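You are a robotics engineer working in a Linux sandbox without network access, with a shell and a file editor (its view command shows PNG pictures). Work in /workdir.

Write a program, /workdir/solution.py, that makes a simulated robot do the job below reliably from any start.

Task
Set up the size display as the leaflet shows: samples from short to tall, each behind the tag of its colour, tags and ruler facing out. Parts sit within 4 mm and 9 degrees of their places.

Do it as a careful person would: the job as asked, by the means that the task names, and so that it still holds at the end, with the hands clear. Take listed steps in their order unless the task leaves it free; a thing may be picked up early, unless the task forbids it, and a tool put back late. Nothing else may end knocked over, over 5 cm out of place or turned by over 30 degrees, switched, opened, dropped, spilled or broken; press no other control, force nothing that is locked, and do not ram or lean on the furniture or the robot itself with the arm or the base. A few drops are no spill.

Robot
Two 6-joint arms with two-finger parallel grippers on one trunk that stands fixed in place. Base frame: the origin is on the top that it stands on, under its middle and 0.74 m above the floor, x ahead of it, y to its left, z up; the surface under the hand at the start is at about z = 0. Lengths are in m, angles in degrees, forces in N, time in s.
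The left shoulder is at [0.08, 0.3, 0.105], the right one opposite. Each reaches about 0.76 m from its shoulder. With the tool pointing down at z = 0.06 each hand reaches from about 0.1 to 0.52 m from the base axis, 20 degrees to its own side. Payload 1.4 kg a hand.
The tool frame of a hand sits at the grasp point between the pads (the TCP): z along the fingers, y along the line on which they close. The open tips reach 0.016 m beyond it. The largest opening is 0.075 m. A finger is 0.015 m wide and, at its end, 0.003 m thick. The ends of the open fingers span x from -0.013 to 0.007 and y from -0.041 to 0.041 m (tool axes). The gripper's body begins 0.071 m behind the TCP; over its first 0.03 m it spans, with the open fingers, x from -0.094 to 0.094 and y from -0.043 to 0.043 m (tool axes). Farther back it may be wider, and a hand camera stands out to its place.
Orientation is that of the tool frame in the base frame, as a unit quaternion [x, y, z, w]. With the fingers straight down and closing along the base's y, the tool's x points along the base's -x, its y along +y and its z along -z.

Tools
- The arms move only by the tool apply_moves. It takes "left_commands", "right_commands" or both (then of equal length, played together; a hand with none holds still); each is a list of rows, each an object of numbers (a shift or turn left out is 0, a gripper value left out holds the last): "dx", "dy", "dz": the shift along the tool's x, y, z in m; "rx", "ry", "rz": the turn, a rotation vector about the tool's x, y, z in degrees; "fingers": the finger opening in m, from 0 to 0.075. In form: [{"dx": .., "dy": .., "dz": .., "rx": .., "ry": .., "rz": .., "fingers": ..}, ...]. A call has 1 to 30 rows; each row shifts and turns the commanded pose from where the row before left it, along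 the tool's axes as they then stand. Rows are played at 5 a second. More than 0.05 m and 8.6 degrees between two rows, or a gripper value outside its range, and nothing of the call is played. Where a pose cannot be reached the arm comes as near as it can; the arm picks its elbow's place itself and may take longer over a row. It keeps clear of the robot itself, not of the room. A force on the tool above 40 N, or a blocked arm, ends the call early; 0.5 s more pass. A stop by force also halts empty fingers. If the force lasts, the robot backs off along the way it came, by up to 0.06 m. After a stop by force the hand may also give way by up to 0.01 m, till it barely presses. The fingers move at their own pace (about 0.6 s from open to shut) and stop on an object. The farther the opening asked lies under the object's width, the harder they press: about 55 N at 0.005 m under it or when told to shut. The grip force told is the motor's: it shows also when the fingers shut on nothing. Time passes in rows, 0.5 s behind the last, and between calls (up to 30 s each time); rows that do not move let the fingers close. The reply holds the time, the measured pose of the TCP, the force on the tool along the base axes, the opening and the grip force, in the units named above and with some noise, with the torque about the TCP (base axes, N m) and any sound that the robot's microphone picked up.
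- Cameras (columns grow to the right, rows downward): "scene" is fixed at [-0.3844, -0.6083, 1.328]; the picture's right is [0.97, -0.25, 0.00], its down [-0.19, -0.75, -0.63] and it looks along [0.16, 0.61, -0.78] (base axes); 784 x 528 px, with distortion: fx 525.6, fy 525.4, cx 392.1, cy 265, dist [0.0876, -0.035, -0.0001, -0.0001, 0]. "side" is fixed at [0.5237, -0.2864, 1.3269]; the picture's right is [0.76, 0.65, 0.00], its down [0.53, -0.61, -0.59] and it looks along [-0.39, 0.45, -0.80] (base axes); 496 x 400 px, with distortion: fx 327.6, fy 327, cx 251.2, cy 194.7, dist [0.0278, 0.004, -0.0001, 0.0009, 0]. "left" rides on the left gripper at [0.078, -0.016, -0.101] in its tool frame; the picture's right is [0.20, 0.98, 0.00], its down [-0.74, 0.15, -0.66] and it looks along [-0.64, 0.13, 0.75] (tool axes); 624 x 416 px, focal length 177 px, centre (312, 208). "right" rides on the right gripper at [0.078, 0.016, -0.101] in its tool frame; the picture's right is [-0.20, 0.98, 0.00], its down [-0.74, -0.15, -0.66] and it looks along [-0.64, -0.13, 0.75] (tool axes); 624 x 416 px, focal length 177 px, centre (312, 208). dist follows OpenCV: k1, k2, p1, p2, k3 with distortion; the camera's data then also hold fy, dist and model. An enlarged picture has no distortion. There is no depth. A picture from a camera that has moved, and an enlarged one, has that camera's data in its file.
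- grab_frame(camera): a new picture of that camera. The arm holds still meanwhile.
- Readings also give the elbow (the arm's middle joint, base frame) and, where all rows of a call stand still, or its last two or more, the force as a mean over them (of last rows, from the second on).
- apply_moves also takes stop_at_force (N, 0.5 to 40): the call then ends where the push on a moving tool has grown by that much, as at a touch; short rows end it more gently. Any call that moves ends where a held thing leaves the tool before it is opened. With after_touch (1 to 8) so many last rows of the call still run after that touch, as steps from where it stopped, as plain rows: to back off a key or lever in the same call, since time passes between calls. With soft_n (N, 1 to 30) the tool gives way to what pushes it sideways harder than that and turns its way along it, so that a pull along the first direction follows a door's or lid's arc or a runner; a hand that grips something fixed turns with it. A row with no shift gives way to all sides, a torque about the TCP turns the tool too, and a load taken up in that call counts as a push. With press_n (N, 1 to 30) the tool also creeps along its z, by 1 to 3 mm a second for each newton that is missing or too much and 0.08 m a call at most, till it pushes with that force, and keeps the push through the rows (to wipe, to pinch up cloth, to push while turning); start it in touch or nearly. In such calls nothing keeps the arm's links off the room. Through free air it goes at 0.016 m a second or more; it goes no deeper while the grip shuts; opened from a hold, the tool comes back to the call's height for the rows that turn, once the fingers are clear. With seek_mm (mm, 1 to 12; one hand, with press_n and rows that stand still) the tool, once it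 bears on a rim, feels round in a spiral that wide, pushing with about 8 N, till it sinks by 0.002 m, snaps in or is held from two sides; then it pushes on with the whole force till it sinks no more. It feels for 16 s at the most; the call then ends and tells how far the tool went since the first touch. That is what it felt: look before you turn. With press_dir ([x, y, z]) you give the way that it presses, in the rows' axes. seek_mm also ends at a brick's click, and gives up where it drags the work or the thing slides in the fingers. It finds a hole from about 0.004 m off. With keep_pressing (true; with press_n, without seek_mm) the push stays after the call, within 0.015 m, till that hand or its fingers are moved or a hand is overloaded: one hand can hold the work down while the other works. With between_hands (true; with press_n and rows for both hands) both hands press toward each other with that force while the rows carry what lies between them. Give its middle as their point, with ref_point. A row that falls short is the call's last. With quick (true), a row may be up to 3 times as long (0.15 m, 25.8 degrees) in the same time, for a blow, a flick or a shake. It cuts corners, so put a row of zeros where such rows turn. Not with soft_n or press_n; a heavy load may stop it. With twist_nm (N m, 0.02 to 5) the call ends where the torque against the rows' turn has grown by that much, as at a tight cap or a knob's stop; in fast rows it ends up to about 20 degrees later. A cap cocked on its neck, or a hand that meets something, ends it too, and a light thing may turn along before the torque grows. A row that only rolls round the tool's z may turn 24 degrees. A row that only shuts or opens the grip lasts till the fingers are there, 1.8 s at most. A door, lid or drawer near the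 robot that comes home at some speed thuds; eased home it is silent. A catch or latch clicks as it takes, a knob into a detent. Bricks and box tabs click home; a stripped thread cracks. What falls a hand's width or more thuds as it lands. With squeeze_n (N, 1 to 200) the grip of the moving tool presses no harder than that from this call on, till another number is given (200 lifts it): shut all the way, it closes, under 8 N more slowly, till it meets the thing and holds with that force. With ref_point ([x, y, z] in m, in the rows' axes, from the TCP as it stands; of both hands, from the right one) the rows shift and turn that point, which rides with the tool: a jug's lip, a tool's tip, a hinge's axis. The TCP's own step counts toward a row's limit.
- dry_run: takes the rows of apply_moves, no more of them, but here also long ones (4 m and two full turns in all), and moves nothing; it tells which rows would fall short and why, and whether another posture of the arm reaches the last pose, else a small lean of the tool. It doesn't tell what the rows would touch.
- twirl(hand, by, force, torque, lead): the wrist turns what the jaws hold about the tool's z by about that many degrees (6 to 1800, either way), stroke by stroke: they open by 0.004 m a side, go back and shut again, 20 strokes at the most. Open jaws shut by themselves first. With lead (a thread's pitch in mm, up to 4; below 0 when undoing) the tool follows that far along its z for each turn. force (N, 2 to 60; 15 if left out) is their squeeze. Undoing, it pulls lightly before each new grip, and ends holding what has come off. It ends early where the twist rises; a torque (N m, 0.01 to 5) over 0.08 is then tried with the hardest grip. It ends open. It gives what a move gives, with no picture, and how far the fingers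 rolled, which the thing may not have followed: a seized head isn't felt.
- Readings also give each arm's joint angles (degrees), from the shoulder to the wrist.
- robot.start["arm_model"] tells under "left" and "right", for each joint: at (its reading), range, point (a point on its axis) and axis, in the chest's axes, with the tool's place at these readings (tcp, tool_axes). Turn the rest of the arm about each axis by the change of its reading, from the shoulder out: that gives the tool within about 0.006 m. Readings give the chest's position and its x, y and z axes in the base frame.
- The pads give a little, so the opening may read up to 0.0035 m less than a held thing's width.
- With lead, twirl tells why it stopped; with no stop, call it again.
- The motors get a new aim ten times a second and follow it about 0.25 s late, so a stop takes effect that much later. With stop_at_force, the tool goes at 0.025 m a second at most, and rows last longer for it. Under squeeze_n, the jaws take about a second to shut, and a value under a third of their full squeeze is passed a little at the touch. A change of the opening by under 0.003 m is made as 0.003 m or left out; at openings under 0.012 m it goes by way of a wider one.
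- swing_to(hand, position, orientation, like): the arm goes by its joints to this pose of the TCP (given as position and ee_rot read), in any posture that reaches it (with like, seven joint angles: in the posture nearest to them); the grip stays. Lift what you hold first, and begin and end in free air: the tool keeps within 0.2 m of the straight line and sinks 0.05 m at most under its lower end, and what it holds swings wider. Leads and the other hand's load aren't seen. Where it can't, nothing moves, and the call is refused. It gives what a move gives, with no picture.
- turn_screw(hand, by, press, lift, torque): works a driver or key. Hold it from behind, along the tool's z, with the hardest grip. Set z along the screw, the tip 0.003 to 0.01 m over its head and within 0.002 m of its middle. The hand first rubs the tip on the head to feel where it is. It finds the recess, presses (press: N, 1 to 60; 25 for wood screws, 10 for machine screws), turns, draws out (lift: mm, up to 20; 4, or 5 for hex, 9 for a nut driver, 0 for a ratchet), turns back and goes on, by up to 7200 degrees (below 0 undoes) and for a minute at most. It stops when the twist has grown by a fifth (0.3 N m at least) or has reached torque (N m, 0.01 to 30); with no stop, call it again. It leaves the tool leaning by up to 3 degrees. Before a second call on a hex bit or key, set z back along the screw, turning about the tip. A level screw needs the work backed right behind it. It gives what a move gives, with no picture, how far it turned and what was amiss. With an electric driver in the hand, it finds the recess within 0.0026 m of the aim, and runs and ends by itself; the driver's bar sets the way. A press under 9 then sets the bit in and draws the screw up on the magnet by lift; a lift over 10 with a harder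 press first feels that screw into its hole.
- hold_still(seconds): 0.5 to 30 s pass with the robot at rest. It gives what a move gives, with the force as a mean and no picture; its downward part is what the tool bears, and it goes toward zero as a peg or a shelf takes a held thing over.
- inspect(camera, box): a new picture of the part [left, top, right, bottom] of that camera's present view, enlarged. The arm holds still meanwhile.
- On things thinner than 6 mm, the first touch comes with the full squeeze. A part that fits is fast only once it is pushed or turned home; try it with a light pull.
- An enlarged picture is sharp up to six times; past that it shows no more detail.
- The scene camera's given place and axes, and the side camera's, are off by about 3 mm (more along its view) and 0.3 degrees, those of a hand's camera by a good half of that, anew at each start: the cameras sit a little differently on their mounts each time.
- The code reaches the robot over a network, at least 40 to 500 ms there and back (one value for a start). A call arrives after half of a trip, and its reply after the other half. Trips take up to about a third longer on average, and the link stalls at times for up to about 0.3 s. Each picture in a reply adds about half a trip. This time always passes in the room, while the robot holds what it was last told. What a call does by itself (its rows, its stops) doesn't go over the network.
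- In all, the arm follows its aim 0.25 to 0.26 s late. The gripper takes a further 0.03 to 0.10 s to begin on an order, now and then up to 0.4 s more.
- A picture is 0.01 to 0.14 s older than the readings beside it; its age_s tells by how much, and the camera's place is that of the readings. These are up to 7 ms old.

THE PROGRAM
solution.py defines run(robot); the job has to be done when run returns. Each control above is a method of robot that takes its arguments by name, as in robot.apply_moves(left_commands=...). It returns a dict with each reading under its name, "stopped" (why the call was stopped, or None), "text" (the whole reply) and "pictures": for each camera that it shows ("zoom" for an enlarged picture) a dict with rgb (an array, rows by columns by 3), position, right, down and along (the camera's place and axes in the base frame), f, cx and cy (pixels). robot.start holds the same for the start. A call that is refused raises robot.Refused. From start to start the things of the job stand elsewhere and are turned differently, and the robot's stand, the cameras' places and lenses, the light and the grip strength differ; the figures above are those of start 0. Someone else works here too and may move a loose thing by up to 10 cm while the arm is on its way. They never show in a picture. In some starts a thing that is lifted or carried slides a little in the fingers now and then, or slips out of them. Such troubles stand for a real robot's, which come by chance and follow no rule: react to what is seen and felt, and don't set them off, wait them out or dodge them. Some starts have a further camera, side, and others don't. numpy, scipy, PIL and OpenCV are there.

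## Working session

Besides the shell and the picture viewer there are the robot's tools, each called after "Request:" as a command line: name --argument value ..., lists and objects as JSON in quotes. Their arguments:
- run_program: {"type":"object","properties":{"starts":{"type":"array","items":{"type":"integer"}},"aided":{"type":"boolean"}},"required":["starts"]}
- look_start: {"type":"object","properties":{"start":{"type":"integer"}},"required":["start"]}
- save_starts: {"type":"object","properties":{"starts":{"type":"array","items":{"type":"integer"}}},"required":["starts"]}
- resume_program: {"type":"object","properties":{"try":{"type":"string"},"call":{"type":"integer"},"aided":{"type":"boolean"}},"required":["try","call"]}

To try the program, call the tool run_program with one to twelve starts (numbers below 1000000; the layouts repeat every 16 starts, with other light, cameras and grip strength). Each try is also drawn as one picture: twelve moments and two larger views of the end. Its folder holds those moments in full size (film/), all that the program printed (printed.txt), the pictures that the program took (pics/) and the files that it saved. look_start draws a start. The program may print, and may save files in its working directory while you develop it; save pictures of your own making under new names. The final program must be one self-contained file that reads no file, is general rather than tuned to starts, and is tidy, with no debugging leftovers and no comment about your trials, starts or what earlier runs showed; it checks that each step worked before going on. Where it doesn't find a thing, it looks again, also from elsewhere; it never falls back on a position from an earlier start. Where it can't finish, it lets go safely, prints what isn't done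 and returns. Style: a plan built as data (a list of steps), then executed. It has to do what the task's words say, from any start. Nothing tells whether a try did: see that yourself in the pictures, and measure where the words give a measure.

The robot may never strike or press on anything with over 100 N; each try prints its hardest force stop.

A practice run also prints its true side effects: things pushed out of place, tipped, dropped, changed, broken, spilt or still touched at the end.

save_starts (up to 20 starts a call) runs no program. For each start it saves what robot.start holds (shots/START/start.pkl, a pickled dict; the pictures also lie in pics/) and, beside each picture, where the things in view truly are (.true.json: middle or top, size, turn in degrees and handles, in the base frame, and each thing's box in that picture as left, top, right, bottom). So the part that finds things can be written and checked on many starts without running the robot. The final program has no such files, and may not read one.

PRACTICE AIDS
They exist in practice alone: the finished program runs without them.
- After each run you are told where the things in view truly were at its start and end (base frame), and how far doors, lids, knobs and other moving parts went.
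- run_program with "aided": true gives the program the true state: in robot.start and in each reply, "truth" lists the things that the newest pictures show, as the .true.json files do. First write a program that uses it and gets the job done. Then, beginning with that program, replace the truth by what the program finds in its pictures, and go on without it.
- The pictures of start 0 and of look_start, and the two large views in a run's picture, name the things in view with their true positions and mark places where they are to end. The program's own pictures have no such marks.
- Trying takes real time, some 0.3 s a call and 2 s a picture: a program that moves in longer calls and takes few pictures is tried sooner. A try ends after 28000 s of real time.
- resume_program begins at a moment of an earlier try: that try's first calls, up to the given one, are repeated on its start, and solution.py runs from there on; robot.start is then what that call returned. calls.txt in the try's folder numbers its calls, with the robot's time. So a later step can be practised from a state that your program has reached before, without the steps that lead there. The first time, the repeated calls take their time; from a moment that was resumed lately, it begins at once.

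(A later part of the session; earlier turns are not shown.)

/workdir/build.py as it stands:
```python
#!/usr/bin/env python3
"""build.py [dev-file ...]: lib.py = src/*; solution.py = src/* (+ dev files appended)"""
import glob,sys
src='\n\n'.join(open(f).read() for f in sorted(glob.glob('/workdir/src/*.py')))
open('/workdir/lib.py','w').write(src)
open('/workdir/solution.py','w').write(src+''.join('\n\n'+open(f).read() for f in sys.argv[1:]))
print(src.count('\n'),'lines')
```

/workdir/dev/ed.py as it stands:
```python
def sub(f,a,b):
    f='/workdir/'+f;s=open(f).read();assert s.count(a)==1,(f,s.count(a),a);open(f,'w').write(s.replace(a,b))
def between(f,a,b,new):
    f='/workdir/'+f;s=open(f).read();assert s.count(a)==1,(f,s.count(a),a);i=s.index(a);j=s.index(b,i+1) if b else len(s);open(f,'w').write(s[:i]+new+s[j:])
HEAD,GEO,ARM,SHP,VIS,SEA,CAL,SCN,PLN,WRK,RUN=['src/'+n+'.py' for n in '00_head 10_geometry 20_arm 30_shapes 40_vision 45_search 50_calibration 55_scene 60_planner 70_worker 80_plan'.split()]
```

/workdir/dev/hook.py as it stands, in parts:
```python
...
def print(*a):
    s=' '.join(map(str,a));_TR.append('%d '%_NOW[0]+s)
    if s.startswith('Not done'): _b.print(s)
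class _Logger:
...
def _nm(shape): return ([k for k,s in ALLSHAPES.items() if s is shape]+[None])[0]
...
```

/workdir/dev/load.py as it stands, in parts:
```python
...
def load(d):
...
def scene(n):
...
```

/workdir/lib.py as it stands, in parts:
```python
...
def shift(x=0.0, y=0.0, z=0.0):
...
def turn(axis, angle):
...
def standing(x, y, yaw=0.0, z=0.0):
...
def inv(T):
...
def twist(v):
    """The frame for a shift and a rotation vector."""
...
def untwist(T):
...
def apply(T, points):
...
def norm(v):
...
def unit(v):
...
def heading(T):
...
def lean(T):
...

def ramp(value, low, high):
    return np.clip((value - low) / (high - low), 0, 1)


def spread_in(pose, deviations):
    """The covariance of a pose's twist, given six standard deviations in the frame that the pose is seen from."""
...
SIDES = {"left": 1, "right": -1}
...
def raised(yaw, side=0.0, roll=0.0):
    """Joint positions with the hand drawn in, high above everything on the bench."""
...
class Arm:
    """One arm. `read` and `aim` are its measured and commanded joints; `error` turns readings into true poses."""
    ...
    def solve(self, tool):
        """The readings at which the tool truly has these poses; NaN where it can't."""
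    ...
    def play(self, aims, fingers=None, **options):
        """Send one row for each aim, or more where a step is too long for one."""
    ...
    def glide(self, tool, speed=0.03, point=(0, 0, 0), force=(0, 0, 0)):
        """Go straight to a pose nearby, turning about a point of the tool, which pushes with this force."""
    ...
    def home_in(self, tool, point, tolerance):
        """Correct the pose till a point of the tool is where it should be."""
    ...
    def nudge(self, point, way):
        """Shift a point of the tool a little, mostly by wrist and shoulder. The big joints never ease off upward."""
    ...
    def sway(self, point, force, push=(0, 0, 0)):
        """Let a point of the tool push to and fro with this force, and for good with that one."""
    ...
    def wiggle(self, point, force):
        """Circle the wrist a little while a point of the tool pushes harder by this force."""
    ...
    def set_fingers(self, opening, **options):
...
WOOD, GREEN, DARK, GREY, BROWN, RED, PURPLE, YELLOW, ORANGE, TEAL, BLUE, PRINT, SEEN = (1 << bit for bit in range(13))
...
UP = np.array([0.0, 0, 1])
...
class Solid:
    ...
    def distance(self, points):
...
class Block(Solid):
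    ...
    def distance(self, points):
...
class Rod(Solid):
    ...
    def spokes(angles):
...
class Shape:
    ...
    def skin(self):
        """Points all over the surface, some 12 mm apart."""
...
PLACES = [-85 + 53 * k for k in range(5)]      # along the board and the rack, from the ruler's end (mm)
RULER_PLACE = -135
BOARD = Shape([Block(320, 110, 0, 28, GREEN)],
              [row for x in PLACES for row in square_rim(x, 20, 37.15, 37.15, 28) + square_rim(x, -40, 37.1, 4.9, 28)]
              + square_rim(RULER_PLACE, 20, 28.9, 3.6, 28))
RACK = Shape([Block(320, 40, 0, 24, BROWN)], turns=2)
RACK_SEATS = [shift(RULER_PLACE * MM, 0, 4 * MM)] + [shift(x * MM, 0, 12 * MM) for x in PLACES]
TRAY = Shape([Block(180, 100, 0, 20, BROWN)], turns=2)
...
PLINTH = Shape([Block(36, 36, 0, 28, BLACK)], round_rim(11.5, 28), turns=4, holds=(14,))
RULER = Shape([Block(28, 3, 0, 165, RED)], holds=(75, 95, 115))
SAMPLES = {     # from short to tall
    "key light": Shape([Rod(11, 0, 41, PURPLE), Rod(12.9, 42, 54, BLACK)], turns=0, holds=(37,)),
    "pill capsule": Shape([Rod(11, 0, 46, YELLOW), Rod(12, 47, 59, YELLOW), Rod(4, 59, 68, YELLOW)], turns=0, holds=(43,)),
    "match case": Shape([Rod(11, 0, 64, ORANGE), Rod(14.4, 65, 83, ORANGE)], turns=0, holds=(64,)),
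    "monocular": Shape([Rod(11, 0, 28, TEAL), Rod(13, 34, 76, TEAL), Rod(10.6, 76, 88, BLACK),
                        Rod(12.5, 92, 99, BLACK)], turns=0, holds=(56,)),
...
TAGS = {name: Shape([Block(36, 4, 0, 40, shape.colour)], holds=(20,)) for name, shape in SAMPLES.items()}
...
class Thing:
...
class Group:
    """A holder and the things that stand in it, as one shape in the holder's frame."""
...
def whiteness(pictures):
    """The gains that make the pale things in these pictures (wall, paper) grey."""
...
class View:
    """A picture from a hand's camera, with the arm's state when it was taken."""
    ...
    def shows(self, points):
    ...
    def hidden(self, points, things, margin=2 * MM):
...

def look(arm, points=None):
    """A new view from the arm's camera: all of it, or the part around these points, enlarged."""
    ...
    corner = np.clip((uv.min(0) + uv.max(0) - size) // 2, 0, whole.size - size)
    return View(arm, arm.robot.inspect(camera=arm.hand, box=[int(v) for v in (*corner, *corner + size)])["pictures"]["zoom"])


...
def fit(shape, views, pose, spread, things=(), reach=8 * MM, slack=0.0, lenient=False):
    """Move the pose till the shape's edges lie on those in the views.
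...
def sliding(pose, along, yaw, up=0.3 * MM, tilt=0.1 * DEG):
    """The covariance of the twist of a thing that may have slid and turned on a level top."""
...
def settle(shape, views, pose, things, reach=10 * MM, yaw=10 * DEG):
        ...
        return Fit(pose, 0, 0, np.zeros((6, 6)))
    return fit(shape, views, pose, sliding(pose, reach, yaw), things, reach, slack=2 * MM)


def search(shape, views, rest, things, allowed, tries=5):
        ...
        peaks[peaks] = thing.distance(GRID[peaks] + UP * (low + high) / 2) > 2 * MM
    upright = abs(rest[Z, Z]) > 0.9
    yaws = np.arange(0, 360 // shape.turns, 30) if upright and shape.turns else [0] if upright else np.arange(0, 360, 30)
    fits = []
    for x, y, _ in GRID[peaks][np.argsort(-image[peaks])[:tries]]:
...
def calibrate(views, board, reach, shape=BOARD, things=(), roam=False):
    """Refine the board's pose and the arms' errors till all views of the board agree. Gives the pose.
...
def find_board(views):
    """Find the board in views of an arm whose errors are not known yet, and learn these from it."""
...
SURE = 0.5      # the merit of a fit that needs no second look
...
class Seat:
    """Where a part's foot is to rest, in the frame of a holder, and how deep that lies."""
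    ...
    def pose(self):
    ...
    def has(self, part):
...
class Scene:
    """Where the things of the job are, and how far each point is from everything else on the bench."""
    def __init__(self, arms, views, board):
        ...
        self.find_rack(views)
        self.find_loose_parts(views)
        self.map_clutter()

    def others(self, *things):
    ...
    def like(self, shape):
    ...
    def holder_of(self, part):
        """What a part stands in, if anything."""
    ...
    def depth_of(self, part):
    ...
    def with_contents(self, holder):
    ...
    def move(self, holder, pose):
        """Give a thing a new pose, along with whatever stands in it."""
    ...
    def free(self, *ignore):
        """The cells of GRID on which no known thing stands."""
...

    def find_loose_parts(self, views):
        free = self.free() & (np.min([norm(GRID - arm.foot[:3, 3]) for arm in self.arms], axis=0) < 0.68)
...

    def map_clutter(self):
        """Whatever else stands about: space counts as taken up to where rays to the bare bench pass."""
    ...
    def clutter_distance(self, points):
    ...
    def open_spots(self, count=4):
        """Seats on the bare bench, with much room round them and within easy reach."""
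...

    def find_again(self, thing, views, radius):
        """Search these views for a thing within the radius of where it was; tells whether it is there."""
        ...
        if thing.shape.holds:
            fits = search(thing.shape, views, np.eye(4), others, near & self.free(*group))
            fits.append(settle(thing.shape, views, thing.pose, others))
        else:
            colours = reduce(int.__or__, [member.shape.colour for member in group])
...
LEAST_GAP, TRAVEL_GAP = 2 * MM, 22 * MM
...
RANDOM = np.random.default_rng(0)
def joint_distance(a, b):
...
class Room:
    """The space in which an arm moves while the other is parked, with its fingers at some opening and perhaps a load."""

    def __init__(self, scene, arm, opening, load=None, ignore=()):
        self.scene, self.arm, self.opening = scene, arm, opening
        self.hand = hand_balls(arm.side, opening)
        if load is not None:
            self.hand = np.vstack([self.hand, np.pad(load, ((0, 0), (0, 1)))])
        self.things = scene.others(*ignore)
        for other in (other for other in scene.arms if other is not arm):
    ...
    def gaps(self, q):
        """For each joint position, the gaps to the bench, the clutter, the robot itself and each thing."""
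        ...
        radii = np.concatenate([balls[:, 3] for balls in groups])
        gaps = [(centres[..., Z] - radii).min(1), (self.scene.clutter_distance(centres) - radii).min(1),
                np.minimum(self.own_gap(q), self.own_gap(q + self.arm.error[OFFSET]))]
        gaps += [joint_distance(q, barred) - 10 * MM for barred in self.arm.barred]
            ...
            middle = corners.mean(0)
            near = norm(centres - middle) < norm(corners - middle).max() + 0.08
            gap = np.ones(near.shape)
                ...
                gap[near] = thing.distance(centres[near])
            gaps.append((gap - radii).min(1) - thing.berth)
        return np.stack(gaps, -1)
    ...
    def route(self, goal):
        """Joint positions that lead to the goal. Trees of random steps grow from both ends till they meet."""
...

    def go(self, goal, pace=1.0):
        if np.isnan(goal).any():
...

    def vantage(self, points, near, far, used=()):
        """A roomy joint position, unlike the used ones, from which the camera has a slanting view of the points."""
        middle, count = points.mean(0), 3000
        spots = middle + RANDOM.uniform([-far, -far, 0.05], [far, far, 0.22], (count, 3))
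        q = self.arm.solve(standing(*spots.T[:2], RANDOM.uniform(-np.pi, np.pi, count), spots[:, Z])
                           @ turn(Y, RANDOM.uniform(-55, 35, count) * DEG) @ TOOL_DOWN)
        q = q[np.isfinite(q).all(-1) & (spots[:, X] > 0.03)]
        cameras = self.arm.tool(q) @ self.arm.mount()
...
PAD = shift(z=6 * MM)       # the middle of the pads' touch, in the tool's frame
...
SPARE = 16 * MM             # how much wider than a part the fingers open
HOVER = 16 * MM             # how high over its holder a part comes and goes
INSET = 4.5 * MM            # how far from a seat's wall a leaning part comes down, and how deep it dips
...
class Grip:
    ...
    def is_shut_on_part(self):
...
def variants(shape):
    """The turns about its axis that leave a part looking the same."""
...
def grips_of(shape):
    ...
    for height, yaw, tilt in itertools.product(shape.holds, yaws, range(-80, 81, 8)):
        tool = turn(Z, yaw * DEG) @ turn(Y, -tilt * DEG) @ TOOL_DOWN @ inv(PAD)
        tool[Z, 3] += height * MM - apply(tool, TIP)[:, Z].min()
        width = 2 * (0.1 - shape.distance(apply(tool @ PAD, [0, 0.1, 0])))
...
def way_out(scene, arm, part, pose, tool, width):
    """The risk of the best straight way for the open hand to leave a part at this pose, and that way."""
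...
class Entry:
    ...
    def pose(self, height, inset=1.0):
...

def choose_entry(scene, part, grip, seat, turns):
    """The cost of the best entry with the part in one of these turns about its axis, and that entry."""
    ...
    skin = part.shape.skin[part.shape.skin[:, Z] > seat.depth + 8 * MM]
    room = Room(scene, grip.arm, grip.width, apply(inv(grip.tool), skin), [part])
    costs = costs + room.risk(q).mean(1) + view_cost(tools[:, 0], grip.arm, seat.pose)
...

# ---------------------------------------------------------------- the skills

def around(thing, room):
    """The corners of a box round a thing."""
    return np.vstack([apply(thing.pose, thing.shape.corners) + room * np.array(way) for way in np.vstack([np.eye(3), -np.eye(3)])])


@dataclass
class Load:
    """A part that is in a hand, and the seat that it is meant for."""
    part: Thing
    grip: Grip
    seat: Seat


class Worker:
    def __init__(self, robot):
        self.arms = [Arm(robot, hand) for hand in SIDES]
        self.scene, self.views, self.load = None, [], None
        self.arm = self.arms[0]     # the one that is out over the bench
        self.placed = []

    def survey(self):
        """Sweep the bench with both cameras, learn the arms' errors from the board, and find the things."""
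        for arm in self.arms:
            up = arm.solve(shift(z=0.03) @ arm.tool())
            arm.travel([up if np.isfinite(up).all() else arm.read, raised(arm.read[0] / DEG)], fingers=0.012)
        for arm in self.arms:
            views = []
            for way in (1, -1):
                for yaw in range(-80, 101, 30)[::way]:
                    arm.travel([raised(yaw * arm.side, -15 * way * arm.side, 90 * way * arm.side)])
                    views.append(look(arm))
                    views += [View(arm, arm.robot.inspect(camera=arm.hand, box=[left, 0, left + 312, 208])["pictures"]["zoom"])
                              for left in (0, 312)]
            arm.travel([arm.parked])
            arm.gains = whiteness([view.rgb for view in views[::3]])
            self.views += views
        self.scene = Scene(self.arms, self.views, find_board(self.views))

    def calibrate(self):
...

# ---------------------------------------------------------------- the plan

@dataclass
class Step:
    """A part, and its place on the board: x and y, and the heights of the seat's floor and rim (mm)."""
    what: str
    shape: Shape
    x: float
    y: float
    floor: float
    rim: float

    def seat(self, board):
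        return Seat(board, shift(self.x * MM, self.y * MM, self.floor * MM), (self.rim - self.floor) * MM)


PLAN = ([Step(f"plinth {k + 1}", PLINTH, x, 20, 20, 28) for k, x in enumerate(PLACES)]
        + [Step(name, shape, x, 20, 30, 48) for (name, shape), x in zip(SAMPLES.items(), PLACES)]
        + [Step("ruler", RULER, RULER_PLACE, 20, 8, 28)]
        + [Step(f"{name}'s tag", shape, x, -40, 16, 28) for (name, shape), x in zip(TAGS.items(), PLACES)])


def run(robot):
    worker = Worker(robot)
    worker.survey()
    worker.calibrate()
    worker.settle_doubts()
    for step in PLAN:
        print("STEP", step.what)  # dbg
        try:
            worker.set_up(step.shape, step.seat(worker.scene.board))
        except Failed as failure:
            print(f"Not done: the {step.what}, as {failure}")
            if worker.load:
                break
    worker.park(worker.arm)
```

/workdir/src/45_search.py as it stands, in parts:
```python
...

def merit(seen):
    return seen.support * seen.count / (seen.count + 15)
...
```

```bash
cd /workdir/dev; export OMP_NUM_THREADS=1; python3 - <<'E'
from ed import *
# ---- planner
sub(PLN,'''    """The space in which an arm moves while the other is parked, with its fingers at some opening and perhaps a load."""

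    def __init__(self, scene, arm, opening, load=None, ignore=()):
        self.scene, self.arm, self.opening = scene, arm, opening
''','''    """The space in which an arm moves while the other is parked, with its fingers at some opening and perhaps a load.

    The arm stays above the floor, and keeps the margin from all things on top of the usual gaps.
    """

    def __init__(self, scene, arm, opening, load=None, ignore=(), floor=0.0, margin=0.0):
        self.scene, self.arm, self.floor, self.margin = scene, arm, floor, margin
''')
sub(PLN,'''        gaps = [(centres[..., Z] - radii).min(1), (self.scene.clutter_distance(centres) - radii).min(1),
''','''        gaps = [(centres[..., Z] - radii).min(1) - self.floor, (self.scene.clutter_distance(centres) - radii).min(1) - self.margin,
''')
sub(PLN,"norm(corners - middle).max() + 0.08","norm(corners - middle).max() + 0.08 + self.margin")
sub(PLN,".min(1) - thing.berth)",".min(1) - thing.berth - self.margin)")
between(PLN,'    def go(self','    def vantage','''    def go(self, goal):
        if np.isnan(goal).any():
            raise Failed(f"the {self.arm.hand} arm cannot reach")
        for _ in range(4):
            with suppress(Barred):
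                return self.arm.travel(self.route(goal))
        raise Failed(f"the {self.arm.hand} arm has no way past the robot's body")

''')
sub(PLN,"RANDOM.uniform([-far, -far, 0.05], [far, far, 0.22], (count, 3))","RANDOM.uniform([-far, -far, max(self.floor, 0.05) + self.margin], [far, far, 0.24], (count, 3))")
sub(PLN,"(spots[:, X] > 0.03)]","(spots[:, X] > 0.1)]")
sub(PLN,"def choose_entry(scene, part, grip, seat, turns):","def choose_entry(scene, part, grip, seat, turns, margin=0.0):")
sub(PLN,"apply(inv(grip.tool), skin), [part])","apply(inv(grip.tool), skin), [part], margin=margin)")
sub(PLN,'''        tool = turn(Z, yaw * DEG) @ turn(Y, -tilt * DEG) @ TOOL_DOWN @ inv(PAD)
''','''        crosswise = abs(tilt) > 45 and shape.turns != 1     # nearer the tips, so that a lying part can be taken
        tool = turn(Z, yaw * DEG) @ turn(Y, -tilt * DEG) @ TOOL_DOWN @ inv(PAD) @ shift(z=-5 * MM * crosswise)
''')
# ---- search
sub(SEA,'''def merit(seen):''','''def rests(shape):
    """The ways in which a part may have come to rest: standing, or lying on its side."""
    if shape.turns == 1:
        return [np.eye(4)]
    foot, head = shape.solids[0], max(shape.solids[::-1], key=lambda solid: solid.corners[:, Y].max())
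    slope = (head.corners[:, Y].max() - foot.corners[:, Y].max()) / max(head.corners[:, Z].min(), MM)
    return [np.eye(4), turn(X, np.pi / 2 - slope) @ shift(y=foot.corners[:, Y].max())]


def merit(seen):''')
# ---- scene
between(SCN,'    def find_loose_parts(','    def map_clutter(','''    def find_tray(self, views):
        near = self.free() & (norm(GRID - self.board.pose[:3, 3]) < 0.38)
        tray = settle(TRAY, views, best_oblong(votes(views, GRID + UP * TRAY.height, BROWN) * near, TRAY), self.things, yaw=2 * DEG)
        print("  tray", round(tray.support, 2))  # dbg
        if tray.support > 0.4:
            self.things.append(Thing("tray", TRAY, tray.pose))

    def missing(self, shape):
        return (len(PLACES) if shape is PLINTH else 1) - len(self.like(shape))

    def find_parts(self, name, shape, views, ways):
        """Search the bench and the tray for the missing parts of this shape, resting in one of these ways."""
        near = np.min([norm(GRID - arm.foot[:3, 3]) for arm in self.arms], axis=0) < 0.7
        fits = [seen for rest in ways for seen in search(shape, views, rest, self.things, self.free() & near, 2 * self.missing(shape) + 3)]
        for tray in self.like(TRAY) if shape is not PLINTH else ():
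            fits += search(shape, views, shift(z=5 * MM), self.others(tray), tray.distance(GRID + UP * 0.01) < 0, 1)
        fits.sort(key=merit, reverse=True)
        print("  ", name, [round(merit(f), 2) for f in fits])  # dbg
        for seen in fits:
            sure = self.missing(shape) and merit(seen) > SURE
            (self.things if sure else self.doubts).append(Thing(name, shape, seen.pose))

''')
sub(SCN,'''        self.find_loose_parts(views)
''','''        self.find_tray(views)
        for name, shape in [*SAMPLES.items(), ("plinth", PLINTH)]:
            self.find_parts(name, shape, views, [np.eye(4)])
''')
sub(SCN,'''            fits = search(thing.shape, views, np.eye(4), others, near & self.free(*group))
            fits.append(settle(thing.shape, views, thing.pose, others))
''','''            fits = [seen for rest in rests(thing.shape) for seen in search(thing.shape, views, rest, others, near & self.free(*group), 3)]
            fits.append(settle(thing.shape, views, thing.pose, others))
''')
sub(SCN,'''    def find_again(self''','''    def watch(self, view, carried=()):
        """Notice if the bare bench or board shows where a thing should stand."""
        for thing in self.things:
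            if thing.shape.turns != 1 and norm(thing.pose[:3, 3] - view.camera[:3, 3]) < 0.45:
                points = apply(thing.pose, thing.shape.skin[thing.shape.skin[:, Z] > self.depth_of(thing)])
                shown = view.shows(points) * ~view.hidden(points, self.others(thing) + list(carried))
                if np.mean(shown & (WOOD | GREEN) > 0) > 0.65 and np.mean(shown & thing.shape.colour > 0) < 0.04:
                    raise Lost(thing)

    def find_again(self''')
E
cd ..; python3 build.py; cd dev; cat > t_watch.py <<'E'
from load import *
for d in sys.argv[1:]:
    F=fits('/workdir/runs/'+d);n=0;out=[];worst=[]
    for f in F:
        if f['who']!='relocate': continue
        v,shape,things=f['make']()
        if v.f>200: continue
        n+=1;S=Scene.__new__(Scene);S.things=things+[Thing(m.name,m.shape,f['pose']@m.pose) for m in shape.members]
        for thing in S.things:
            if thing.shape.turns != 1 and norm(thing.pose[:3, 3] - v.camera[:3, 3]) < 0.45:
                points = apply(thing.pose, thing.shape.skin[thing.shape.skin[:, Z] > S.depth_of(thing)])
                shown = v.shows(points) * ~v.hidden(points, S.others(thing))
                a,b=np.mean(shown & (WOOD | GREEN) > 0),np.mean(shown & thing.shape.colour > 0)
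                if a>.5 and b<.15: out.append('%d %s %.2f %.2f'%(f['call'],thing.name,a,b))
    print(d,n,out[:10])
E
python3 t_watch.py 018_start82 018_start85 018_start86 018_start88 018_start91
```

```text
1814 lines
018_start82 24 []
018_start85 23 []
018_start86 24 []
018_start88 24 []
018_start91 37 []
```

```bash
cd /workdir/dev; export OMP_NUM_THREADS=1; python3 - <<'E'
from ed import *
between(SEA,'def rests(shape):','def merit(','''def rests(shape):
    """The ways in which a part may have come to rest: standing, or lying on its side."""
    radius = (shape.solids[0].corners[:, Y].max() + shape.corners[:, Y].max()) / 2
    return [np.eye(4), turn(X, np.pi / 2) @ shift(y=radius)]


''')
sub(SEA,'''    return fit(shape, views, pose, sliding(pose, reach, yaw), things, reach, slack=2 * MM)''',
'''    loose = (1.5 * MM, 2 * DEG) if lying(pose) else ()
    return fit(shape, views, pose, sliding(pose, reach, yaw, *loose), things, reach, slack=2 * MM)''')
sub(SEA,'''    upright = abs(rest[Z, Z]) > 0.9
    yaws = np.arange(0, 360 // shape.turns, 30) if upright and shape.turns else [0] if upright else np.arange(0, 360, 30)
''','''    yaws = np.arange(0, 360, 30) if lying(rest) else np.arange(0, 360 // shape.turns, 30) if shape.turns else [0]
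''')
sub(GEO,'''def ramp(''','''def lying(T):
    return lean(T) > 45 * DEG


def ramp(''')
open('/workdir/'+WRK,'w').write('''# ---------------------------------------------------------------- the skills

def around(thing, room):
    """The corners of a box round a thing."""
    return np.vstack([apply(thing.pose, thing.shape.corners) + room * np.array(way) for way in np.vstack([np.eye(3), -np.eye(3)])])


@dataclass
class Load:
    """A part that is in a hand, the seat that it is meant for, and how often it has missed that."""
    part: Thing
    grip: Grip
    seat: Seat
    misses: int = 0


class Worker:
    def __init__(self, robot):
        self.arms = [Arm(robot, hand) for hand in SIDES]
        self.scene, self.load = None, None
        self.arm = self.arms[0]     # the one that is out over the bench

    # Getting about

    def room(self, arm, **limits):
        if self.load and self.load.grip.arm is arm:
            return Room(self.scene, arm, arm.width, apply(inv(self.load.grip.tool), self.load.part.shape.skin), **limits)
        return Room(self.scene, arm, arm.opening, **limits)

    def park(self, **limits):
        if joint_distance(self.arm.read, self.arm.parked) > 0.02:
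            self.room(self.arm, **limits).go(self.arm.parked)

    def use(self, arm):
        if arm is not self.arm:
            self.park()
            self.arm = arm

    def walk_round(self, arm, points, near, far, count, **limits):
        """Stop at several places from which the arm's camera sees these points."""
        self.use(arm)
        room, used = self.room(arm, **limits), []
        with suppress(Failed):
            arm.rise(TRAVEL_GAP - room.gaps(arm.read[None])[0, 0])
        for _ in range(count):
            q = room.vantage(points, near, far, used)
            if q is not None:
                used.append(q)
                with suppress(Failed):
                    room.go(q)
                    yield

    def nearest_arm(self, thing):
        return min(self.arms, key=lambda arm: norm((arm.foot - thing.pose)[:3, 3]))

    # Looking

    def sweep(self, yaws):
        """Views of the whole bench from both hands, high above it."""
        views = []
        for arm in self.arms:
            for way in (1, -1):
                for yaw in yaws[::way]:
                    arm.travel([raised(yaw * arm.side, -15 * way * arm.side, 90 * way * arm.side)])
                    views += [look(arm), zoom(arm, (0, 0, 312, 208)), zoom(arm, (312, 0, 624, 208))]
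            arm.travel([arm.parked])
        return views

    def survey(self):
        """Find the things. Views of the board, from afar and then from ever nearer, tell the arms' errors."""
        for arm in self.arms:
            arm.rise(0.03)
            arm.travel([raised(arm.read[0] / DEG)], fingers=0.012)
        views = self.sweep(range(-80, 101, 30))
        for arm in self.arms:
            arm.gains = whiteness([view.rgb for view in views[::3] if view.arm is arm])
        self.scene = Scene(self.arms, views, find_board(views))
        for margin in (25 * MM, 0.0):
            board, things = self.scene.board, self.scene.others(self.scene.board)
            top = apply(board.pose, [row[0] for row in BOARD.rims[::5]])
            for arm in self.arms:
                views += [look(arm, around(board, 0.02)) for _ in self.walk_round(arm, top, 0.17, 0.3 + 2 * margin, 4, margin=margin)]
                self.park(margin=margin)
            pose = calibrate(views, board.pose, 12 * MM, things=things, roam=True)
            self.scene = Scene(self.arms, views, calibrate(views, pose, 5 * MM, things=things))
        self.settle_doubts()

    def seek(self, thing, radius, floor=0.0):
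        """Look for a thing round the place where it was, from several sides; tells whether it is found."""
        middle = apply(thing.pose, thing.shape.corners.mean(0))
        ring = middle + Rod.spokes(np.arange(8) * np.pi / 4) * (radius + thing.shape.radius)
        arm, views = self.load.grip.arm if self.load else self.nearest_arm(thing), []
        for _ in self.walk_round(arm, np.vstack([middle, (middle + ring) / 2]), 0.16 + radius / 2, 0.27 + radius / 2, 5, floor=floor):
            views.append(look(arm, np.vstack([ring, around(thing, 0.01)])))
            if len(views) >= 3 and self.scene.find_again(thing, views, radius):
                return True
        return False

    def settle_doubts(self):
        """Take a closer look at the glimpses of parts that are still missing."""
        for part in list(self.scene.doubts):
            if self.scene.missing(part.shape):
                self.scene.doubts.remove(part)
                self.seek(part, 0.03)

    def look_again(self, name, shape):
        """Search for a missing part where it was glimpsed, then all over the bench from new places."""
        self.settle_doubts()
        if self.scene.missing(shape):
            self.park()
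            self.scene.find_parts(name, shape, self.sweep(np.arange(-75, 96, 28) + RANDOM.uniform(-5, 5)), rests(shape))
            self.settle_doubts()

    def in_hand(self):
        if not self.load:
            return []
        self.load.part.pose = self.load.grip.arm.tool() @ inv(self.load.grip.tool)
        return [self.load.part]

    def look_round(self):
        """A wide view, in which everything has to be where it was."""
        view = look(self.arm)
        self.scene.watch(view, self.in_hand())
        return view

    def relocate(self, thing, view, reach=10 * MM, tilt=0.4 * DEG):
        """Correct the pose of a resting thing and its contents by a near view; gives how far it was off."""
        group = [inner for inner in self.scene.with_contents(thing) if inner is thing or inner.shape.height < 0.05]
        spread = sliding(thing.pose, reach, 6 * DEG if thing.shape.turns or lying(thing.pose) else 1e-4, 3 * MM, tilt)
        seen = fit(Group(group), [view], thing.pose, spread, self.scene.others(*group) + self.in_hand(), reach, lenient=True)
        print("   see", thing.name, round(seen.support, 2), seen.count, untwist(inv(thing.pose) @ seen.pose) / U)  # dbg
        if seen.support < 0.5 or seen.count < 12:
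            raise Lost(thing)
        off = norm(seen.pose[:3, 3] - thing.pose[:3, 3])
        self.scene.move(thing, seen.pose)
        return off

    def measure_grip(self, view):
        """Correct how the part sits in the hand: it may have slid or swung between the pads."""
        part, grip = self.load.part, self.load.grip
        if not grip.is_shut_on_part():
            raise Failed(f"the {part.name} slipped out of the fingers")
        held, best = inv(grip.tool), 0.25
        for slid, swung in ((1, 0), (3, 0), (3, -15), (3, 15), (3, -30), (3, 30)):
            start = PAD @ turn(Y, swung * DEG) @ inv(PAD) @ held
            spread = spread_in(start, [2 * MM * slid, 1 * MM, 2 * MM * slid, 0.6 * DEG, 1.5 * DEG * slid ** 2, 0.8 * DEG])
            seen = fit(part.shape, [view], view.tool @ start, spread, self.scene.things, 6 * MM * slid, lenient=True)
            print("   held", round(seen.support, 2), seen.count, untwist(inv(view.tool) @ seen.pose @ inv(held)) / U)  # dbg
            if seen.support > best + 0.15 and seen.count >= 12:
                grip.tool, best = inv(seen.pose) @ view.tool, seen.support
            if best > 0.8:
                break

    def sight(self, seat):
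        """Measure the seat's holder and the part in the hand in one picture."""
        place = Thing("seat", PLINTH, seat.pose)
        view = look(self.arm, np.vstack([around(self.in_hand()[0], 0.008), around(place, 0.04)]))
        self.measure_grip(view)
        self.relocate(seat.holder, view, 5 * MM)

    # Taking and placing

    def take(self, part, grip, seat):
        arm, opening = grip.arm, grip.width + SPARE
        holder = self.scene.holder_of(part)
        self.use(arm)
        if arm.opening > opening:
            arm.set_fingers(opening)
        for _ in range(3):
            tool = part.pose @ grip.tool
            way = way_out(self.scene, arm, part, part.pose, tool, grip.width)[1]
            if way is None:
                raise Failed(f"there is no room to take the {part.name}")
            self.room(arm).go(arm.solve(shift(*way) @ tool))
            if arm.opening < opening:
                arm.set_fingers(opening)
            view = self.look_round()
            if holder and part.shape.turns == 1:
                off = self.relocate(holder, view)
                with suppress(Lost):
                    self.relocate(holder, look(arm, around(part, 0.05)), 4 * MM)
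            else:
                off = self.relocate(part, look(arm, around(part, 0.025)))
            if off < 7 * MM:
                break
        tool, depth = part.pose @ grip.tool, self.scene.depth_of(part)
        try:
            arm.glide(shift(*way * 0.75) @ tool)
            arm.glide(shift(*way * 0.08) @ tool)
            arm.home_in(tool, PAD[:3, 3], 1.5 * MM)
            print("   land", untwist(inv(tool) @ arm.tool()) / U)  # dbg
            arm.set_fingers(0)
            print("   width", arm.width / MM, grip.width / MM)  # dbg
            if not grip.is_shut_on_part():
                raise Lost(part)
        except Failed:
            arm.set_fingers(opening)
            arm.glide(shift(*way) @ tool)
            raise
        grip.tool = grip.tool @ twist(untwist(inv(tool) @ arm.tool()) * [1, 0, 1, 0, 1, 0])     # the pads square up the rest
        self.scene.things.remove(part)
        self.load = Load(part, grip, seat)
        arm.glide(shift(z=depth + HOVER) @ arm.tool(arm.read))
        self.measure_grip(look(arm, around(self.in_hand()[0], 0.012)))

    def insert(self):
        """Dip the part's toe into the seat, draw it to the wall, stand the part up there and press it home. Gives its pose."""
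        part, grip, arm = self.load.part, self.load.grip, self.arm
        for margin in (0, -2.5 * MM):
            cost, entry = choose_entry(self.scene, part, grip, self.load.seat, variants(part.shape), margin)
            if np.isfinite(cost):
                break
        else:
            raise Failed(f"there is no room to set the {part.name} in")
        seat = entry.seat
        print("  entry", round(cost, 2), entry.toe / MM, entry.slant / DEG, "in tool", unit(entry.inset) @ grip.tool[:3, :3])  # dbg
        for _ in range(3):
            self.room(arm).go(arm.solve(entry.pose(HOVER) @ grip.tool))
            if self.relocate(seat.holder, self.look_round(), 12 * MM) < 8 * MM:
                break
        self.sight(seat)
        arm.glide(entry.pose(5 * MM) @ grip.tool)
        self.sight(seat)
        toe = apply(inv(grip.tool), entry.toe)
        wall = apply(entry.pose(0, 0), entry.toe)
        toward = -seat.pose[:3, :3] @ entry.inset / INSET
        across = seat.pose[:3, Y] if part.shape.turns == 1 else unit(toward)

        def off():
            return apply(arm.tool(), toe) - wall

        def dbg(tag):  # dbg
            print("    ", tag, off() @ seat.pose[:3, :3] / MM, untwist(inv(seat.pose) @ arm.tool() @ inv(grip.tool))[3:] / DEG, (arm.aim - arm.read) / DEG)  # dbg

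        arm.home_in(entry.pose(1.5 * MM) @ grip.tool, toe, 0.7 * MM)
        dbg("over")  # dbg
        arm.nudge(toe, -UP * (off()[Z] + INSET + 0.5 * MM))
        dbg("dip ")  # dbg
        for force in (0.8, 1.6, 2.4, 3.2):
            if off()[Z] < -2.5 * MM:
                break
            arm.sway(toe, force * across)
            dbg("sway")  # dbg
        if off()[Z] > -2.5 * MM:
            raise Failed(f"the {part.name} missed its seat")
        arm.nudge(toe, (1 - off() @ toward / (toward @ toward * MM)) * MM * toward - UP * np.clip(off()[Z] + INSET, 0, 0.5 * MM))
        dbg("wall")  # dbg
        arm.sway(toe, 0.2 * across, 0.9 * toward)
        dbg("push")  # dbg
        home = seat.pose @ grip.tool
        arm.glide(shift(z=max(seat.depth + off()[Z] - 3 * MM, 0)) @ home, 0.015, toe, 1.1 * toward - 2 * UP)
        dbg("up  ")  # dbg
        arm.glide(home, 0.015, toe, -4 * UP)
        dbg("home")  # dbg
        for _ in range(2):
            if off()[Z] + seat.depth > 2 * MM:
                arm.wiggle(toe, -2 * UP)
                dbg("wigg")  # dbg
        if off()[Z] + seat.depth > 3.5 * MM:
            raise Failed(f"the {part.name} did not go in")
        return seat.pose

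    def set_down(self):
        """Stand the part on the bare bench. Gives its pose."""
        part, grip, seat, arm = self.load.part, self.load.grip, self.load.seat, self.arm
        costs = station_costs(self.scene, arm, part, seat.pose, 0.0, grip.tool[None], np.array([grip.width]))[0]
        if np.isinf(costs.min()):
            raise Failed(f"there is no room to set the {part.name} down")
        pose = seat.pose @ variants(part.shape)[costs.argmin()]
        self.room(arm).go(arm.solve(shift(z=HOVER) @ pose @ grip.tool))
        self.measure_grip(look(arm, around(self.in_hand()[0], 0.012)))
        arm.glide(pose @ grip.tool, 0.015, inv(grip.tool)[:3, 3], -3 * UP)
        return standing(*self.in_hand()[0].pose[:2, 3], heading(pose))

    def place(self):
        """Bring the part to its seat, let go of it and look how it stands."""
        part, grip, seat, arm = self.load.part, self.load.grip, self.load.seat, self.arm
        part.pose = self.insert() if seat.depth else self.set_down()
        arm.play([arm.read, arm.read])
        arm.set_fingers(grip.width + SPARE)
        self.load = None
        tool = arm.tool(arm.read)
        way = way_out(self.scene, arm, part, part.pose, shift(z=2 * MM) @ tool, grip.width)[1]
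        self.scene.things.append(part)
        arm.glide(shift(*UP * 0.03 if way is None else way) @ tool, 0.05)
        view = look(arm, around(part, 0.04))
        if seat.depth:
            self.relocate(seat.holder, view, 5 * MM)
        self.relocate(part, view, 4 * MM, 3 * DEG)

    # Deciding

    def stops_for(self, part, seats=()):
        """Where a part can wait while the hand takes a new grip: on the bench or, if it is thin, in a slot."""
        if part.shape.turns != 1:
            return self.scene.open_spots()
        seats = [*seats] + [Seat(rack, local, RACK.height - local[Z, 3]) for rack in self.scene.like(RACK)
                            for local in (RACK_SEATS[:1] if part.shape is RULER else RACK_SEATS[1:])]
        return [Seat(stop.holder, stop.local @ turn(Z, yaw), stop.depth) for stop in seats for yaw in (0, np.pi)
                if all(norm((stop.pose - thing.pose)[:3, 3]) > 0.01 for thing in self.scene.others(part, stop.holder))]

    def choose(self, parts, seat):
        """Which of these parts to take, the grip, and where to take it: to the seat or to a stop on the way."""
        parts = [part for part in parts if norm((part.pose - seat.pose)[:3, 3]) < 0.025] or parts
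        starts = [(part, (part.pose, self.scene.depth_of(part))) for part in parts]
        moves = [(grip.cost, part, grip, seat) for part, start in starts if (grip := choose_grip(self.scene, part, start, seat))]
        for part, start in () if moves else starts:
            for stop in self.stops_for(part, [seat]):
                if (second := choose_grip(self.scene, part, (stop.pose, stop.depth), seat)) and (
                        first := choose_grip(self.scene, part, start, stop)):
                    moves.append((first.cost + second.cost, part, first, stop))
        return min(moves, key=lambda move: move[0])[1:] if moves else None

    def recover(self, trouble):
        """Get clear after something went wrong, and find what is lost."""
        print("  TROUBLE", trouble)  # dbg
        lost = trouble.thing if isinstance(trouble, Lost) else None
        with suppress(Failed):
            if self.load and not self.load.grip.is_shut_on_part():
                lost, self.load = self.in_hand()[0], None
                lost.pose = standing(*lost.pose[:2, 3])
            if self.load:
                self.load.misses += 1
                rim = self.load.seat.pose[Z, 3] + self.load.seat.depth
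                self.arm.rise(rim + HOVER - self.in_hand()[0].pose[Z, 3])
            if lost and not self.seek(lost, 0.13, min(lost.pose[Z, 3] + lost.shape.height, 0.13)) and lost.shape.holds:
                self.scene.things = self.scene.others(lost)

    def put_aside(self):
        """Put whatever is in the hand down where it can wait."""
        for stop in self.stops_for(self.load.part) if self.load else ():
            try:
                if self.load:
                    self.load.seat = stop
                    self.place()
            except Failed as trouble:
                self.recover(trouble)

    def set_up(self, name, shape, seat, is_placed):
        """Get a part of this shape into the seat, in several attempts if need be."""
        trouble, searched = "it does not stay in its place", False
        for _ in range(10):
            try:
                if self.load and self.load.misses >= 3:
                    self.put_aside()
                if not self.load:
                    if any(seat.has(part) for part in self.scene.like(shape)):
                        return
                    parts = [part for part in self.scene.like(shape) if not is_placed(part)]
                    if not parts and not searched:
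                        searched = True
                        self.look_again(name, shape)
                        continue
                    if not (move := self.choose(parts, seat)):
                        trouble = "it is out of reach" if parts else "it was not found"
                        break
                    print("  take", move[0].name, move[0].pose[:3, 3] / MM, move[1].arm.hand, round(move[1].cost, 2), round(lean(move[1].tool @ TOOL_DOWN) / DEG), round(move[1].width / MM), move[2] is seat)  # dbg
                    self.take(*move)
                self.place()
            except Failed as failure:
                trouble = str(failure)
                self.recover(failure)
        self.put_aside()
        raise Failed(trouble)

    def review(self):
        """Look at the whole display from several sides, and find whatever has left its place."""
        board = self.scene.board
        for _ in self.walk_round(self.nearest_arm(board), around(board, 0.0)[:8], 0.22, 0.34, 3, margin=10 * MM):
            try:
                self.look_round()
            except Lost as trouble:
                self.recover(trouble)
''')
sub(VIS,'''def look(arm, points=None):''','''def zoom(arm, box):
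    return View(arm, arm.robot.inspect(camera=arm.hand, box=[int(edge) for edge in box])["pictures"]["zoom"])


def look(arm, points=None):''')
sub(VIS,'''    return View(arm, arm.robot.inspect(camera=arm.hand, box=[int(v) for v in (*corner, *corner + size)])["pictures"]["zoom"])''','''    return zoom(arm, (*corner, *corner + size))''')
open('/workdir/'+RUN,'w').write('''# ---------------------------------------------------------------- the plan

@dataclass(eq=False)
class Step:
    """A part, and its place on the board: x and y, and the heights of the seat's floor and rim (mm)."""
    stage: int              # the number of its picture on the leaflet
    what: str
    shape: Shape
    x: float
    y: float
    floor: float
    rim: float
    after: "Step" = None    # the step that makes its seat

    def seat(self, board):
        return Seat(board, shift(self.x * MM, self.y * MM, self.floor * MM), (self.rim - self.floor) * MM)

    def is_done(self, scene):
        return bool(scene) and any(self.seat(scene.board).has(part) for part in scene.like(self.shape))


PLAN = [Step(2, f"plinth {k + 1}", PLINTH, x, 20, 20, 28) for k, x in enumerate(PLACES)]
PLAN += [Step(3, name, shape, plinth.x, 20, 30, 48, plinth) for (name, shape), plinth in zip(SAMPLES.items(), PLAN)]
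PLAN += [Step(4, "ruler", RULER, RULER_PLACE, 20, 8, 28)]
PLAN += [Step(5, f"{name}'s tag", shape, x, -40, 16, 28) for (name, shape), x in zip(TAGS.items(), PLACES)]


def carry_out(worker, troubles):
    """Do the steps that are not done, stage by stage; one that fails gets a second turn at the end of its stage."""
    scene = worker.scene

    def is_placed(part):
        return any(step.shape is part.shape and step.seat(scene.board).has(part) for step in PLAN)

    for _, stage in itertools.groupby(PLAN, lambda step: step.stage):
        for step in list(stage) * 2:
            if step.after and not step.after.is_done(scene):
                troubles[step] = f"{step.after.what} is not in place"
            elif not step.is_done(scene) and not worker.load:
                print("STEP", step.what)  # dbg
                try:
                    worker.set_up(step.what, step.shape, step.seat(scene.board), is_placed)
                except Failed as failure:
                    troubles[step] = failure


def run(robot):
    worker, troubles = Worker(robot), {}
    try:
        worker.survey()
        carry_out(worker, troubles)
        print("STEP review")  # dbg
        worker.review()
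        carry_out(worker, troubles)
        worker.park()
    except Failed as failure:
        print(f"Stopped, as {failure}.")
    for step in PLAN:
        if not step.is_done(worker.scene):
            print(f"Not done: {step.what}, as {troubles.get(step, 'the work did not get that far')}.")
''')
E
cat >> hook.py <<'E'
import copy as _copy
_recover=Worker.recover;_choose=Worker.choose
def _snap(w,tag):
    S=w.scene;ld=w.load
    NOTES.append(dict(call=_NOW[0],tag=tag,things=[(_nm(t.shape),t.pose.copy(),t.berth) for t in S.things],taken=np.packbits(S.taken),arm=w.arm.hand,
        arms=[dict(error=a.error,read=a.read,aim=a.aim,width=a.width,opening=a.opening,barred=list(a.barred),gains=a.gains) for a in w.arms],
        load=ld and (_nm(ld.part.shape),ld.grip.tool.copy(),ld.grip.width,_nm(ld.seat.holder.shape),ld.seat.local,ld.seat.depth)))
def _rec(w,t): _snap(w,str(t));return _recover(w,t)
def _cho(w,*a):
    m=_choose(w,*a)
    if m is None or not NOTES: _snap(w,'choose')
    return m
Worker.recover=_rec;Worker.choose=_cho
E
sed -i "s/    if s.startswith('Not done'): _b.print(s)/    if s.startswith(('Not done','Stopped')): _b.print(s)/" hook.py
cd ..; python3 build.py dev/hook.py; python3 -m pyflakes lib.py 2>&1 | head; cat dev/t_plan.py
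```

```text
1894 lines
python3.13: No module named pyflakes
from load import *
import time,lib
lib.print=lambda *a:None
def job(n):
    S=pickle.load(open(f'/workdir/tmp/fake{n}.pkl','rb'));B=S.board
    for t in S.things:
        t.shape={'board':BOARD}.get(t.name) or ALLSHAPES[t.name]
    W=Worker.__new__(Worker);W.scene=S;W.arms=S.arms;W.arm=S.arms[0];W.load=None;W.placed=[]
    for a in S.arms:
        a.barred=[];a.read=a.parked=raised(60*a.side);a.opening=.012
        def travel(w,pace=1,a=a): a.read=w[-1]
        a.travel=travel
    out=[];t0=time.time()
    for step in PLAN:
        seat=step.seat(B)
        try:
            while True:
                part,g,to=W.choose(step.shape,seat);a=g.arm;W.use(a);a.opening=g.width+SPARE;a.width=g.width
                T=part.pose@g.tool;w=way_out(S,a,part,part.pose,T,g.width)[1];W.room(a).go(a.solve(shift(*w)@T))
                a.read=a.solve(shift(z=S.depth_of(part)+HOVER)@T);S.things.remove(part);W.load=Load(part,g,to)
                c,e=choose_entry(S,part,g,to,variants(part.shape));W.room(a).go(a.solve(e.pose(HOVER)@g.tool))
                part.pose=e.seat.pose;S.things.append(part);W.load=None;T=part.pose@g.tool
                a.read=a.solve(shift(*way_out(S,a,part,part.pose,T,g.width)[1])@T)
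                out.append('%s%d%s %.1f/%d'%(a.hand[0],lean(g.tool@TOOL_DOWN)/DEG,'E' if part.shape.turns==1 and g.width>.01 else '',g.cost,norm(e.slant)/DEG)+('' if to is seat else ' VIA'))
                if to is seat: W.placed.append(part);break
        except Failed as e: out.append(step.what+' '+str(e));W.load=None
    print(n,'|'.join(out),' %ds'%(time.time()-t0),flush=True)
for n in map(int,sys.argv[1:]): job(n)
```

```bash
cd /workdir; ls; wc -l src/*.py; cat build.py; ls tmp | head -50; ls dev
```

```text
build.py
dev
exp
lib.py
mont.py
pics
runs
shots
solution.py
src
start0
tmp
   40 src/00_head.py
   70 src/10_geometry.py
  227 src/20_arm.py
  209 src/30_shapes.py
  186 src/40_vision.py
  124 src/45_search.py
   85 src/50_calibration.py
  186 src/55_scene.py
  314 src/60_planner.py
  373 src/70_worker.py
   60 src/80_plan.py
 1874 total
#!/usr/bin/env python3
"""build.py [dev-file ...]: lib.py = src/*; solution.py = src/* (+ dev files appended)"""
import glob,sys
src='\n\n'.join(open(f).read() for f in sorted(glob.glob('/workdir/src/*.py')))
open('/workdir/lib.py','w').write(src)
open('/workdir/solution.py','w').write(src+''.join('\n\n'+open(f).read() for f in sys.argv[1:]))
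print(src.count('\n'),'lines')
a.png
all.txt
b.png
c.png
c_010_start32.pkl
c_010_start33.pkl
c_010_start34.pkl
c_010_start35.pkl
c_010_start37.pkl
c_010_start38.pkl
c_010_start39.pkl
c_010_start40.pkl
c_011_start36.pkl
c_011_start41.pkl
c_011_start42.pkl
c_011_start43.pkl
c_011_start44.pkl
c_011_start45.pkl
c_011_start46.pkl
c_011_start47.pkl
c_014_start48.pkl
c_017_start64.pkl
c_017_start65.pkl
c_017_start70.pkl
c_017_start73.pkl
c_018_start82.pkl
c_018_start85.pkl
c_018_start86.pkl
c_018_start88.pkl
c_018_start91.pkl
cal0.pkl
cal1.pkl
cal10.pkl
cal11.pkl
cal12.pkl
cal13.pkl
cal14.pkl
cal15.pkl
cal2.pkl
cal3.pkl
cal4.pkl
cal5.pkl
cal6.pkl
cal7.pkl
cal8.pkl
cal9.pkl
cols.pkl
fake0.pkl
fake1.pkl
fake10.pkl
dry.py
dry2.py
ed.py
exp1.py
exp2.py
exp3.py
hook.py
load.py
mon.sh
selfcol.py
sf.py
sf2.py
survey.py
t_88.py
t_88b.py
t_all.py
t_cal.py
t_cb.py
t_cb2.py
t_cb3.py
t_cb4.py
t_col.py
t_dist.py
t_fake.py
t_held.py
t_img.py
t_k.py
t_lag.py
t_lead.py
t_lead2.py
t_lead3.py
t_leaf.py
t_leaf2.py
t_moved.py
t_one.py
t_ortho.py
t_plan.py
t_print.py
t_prof.py
t_rack.py
t_rack2.py
t_re.py
t_scene.py
t_see.py
t_short.py
t_still.py
t_stop.py
t_tr.py
t_watch.py
t_why.py
t_why2.py
t_why3.py
t_why4.py
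tb.py
tr.py
```

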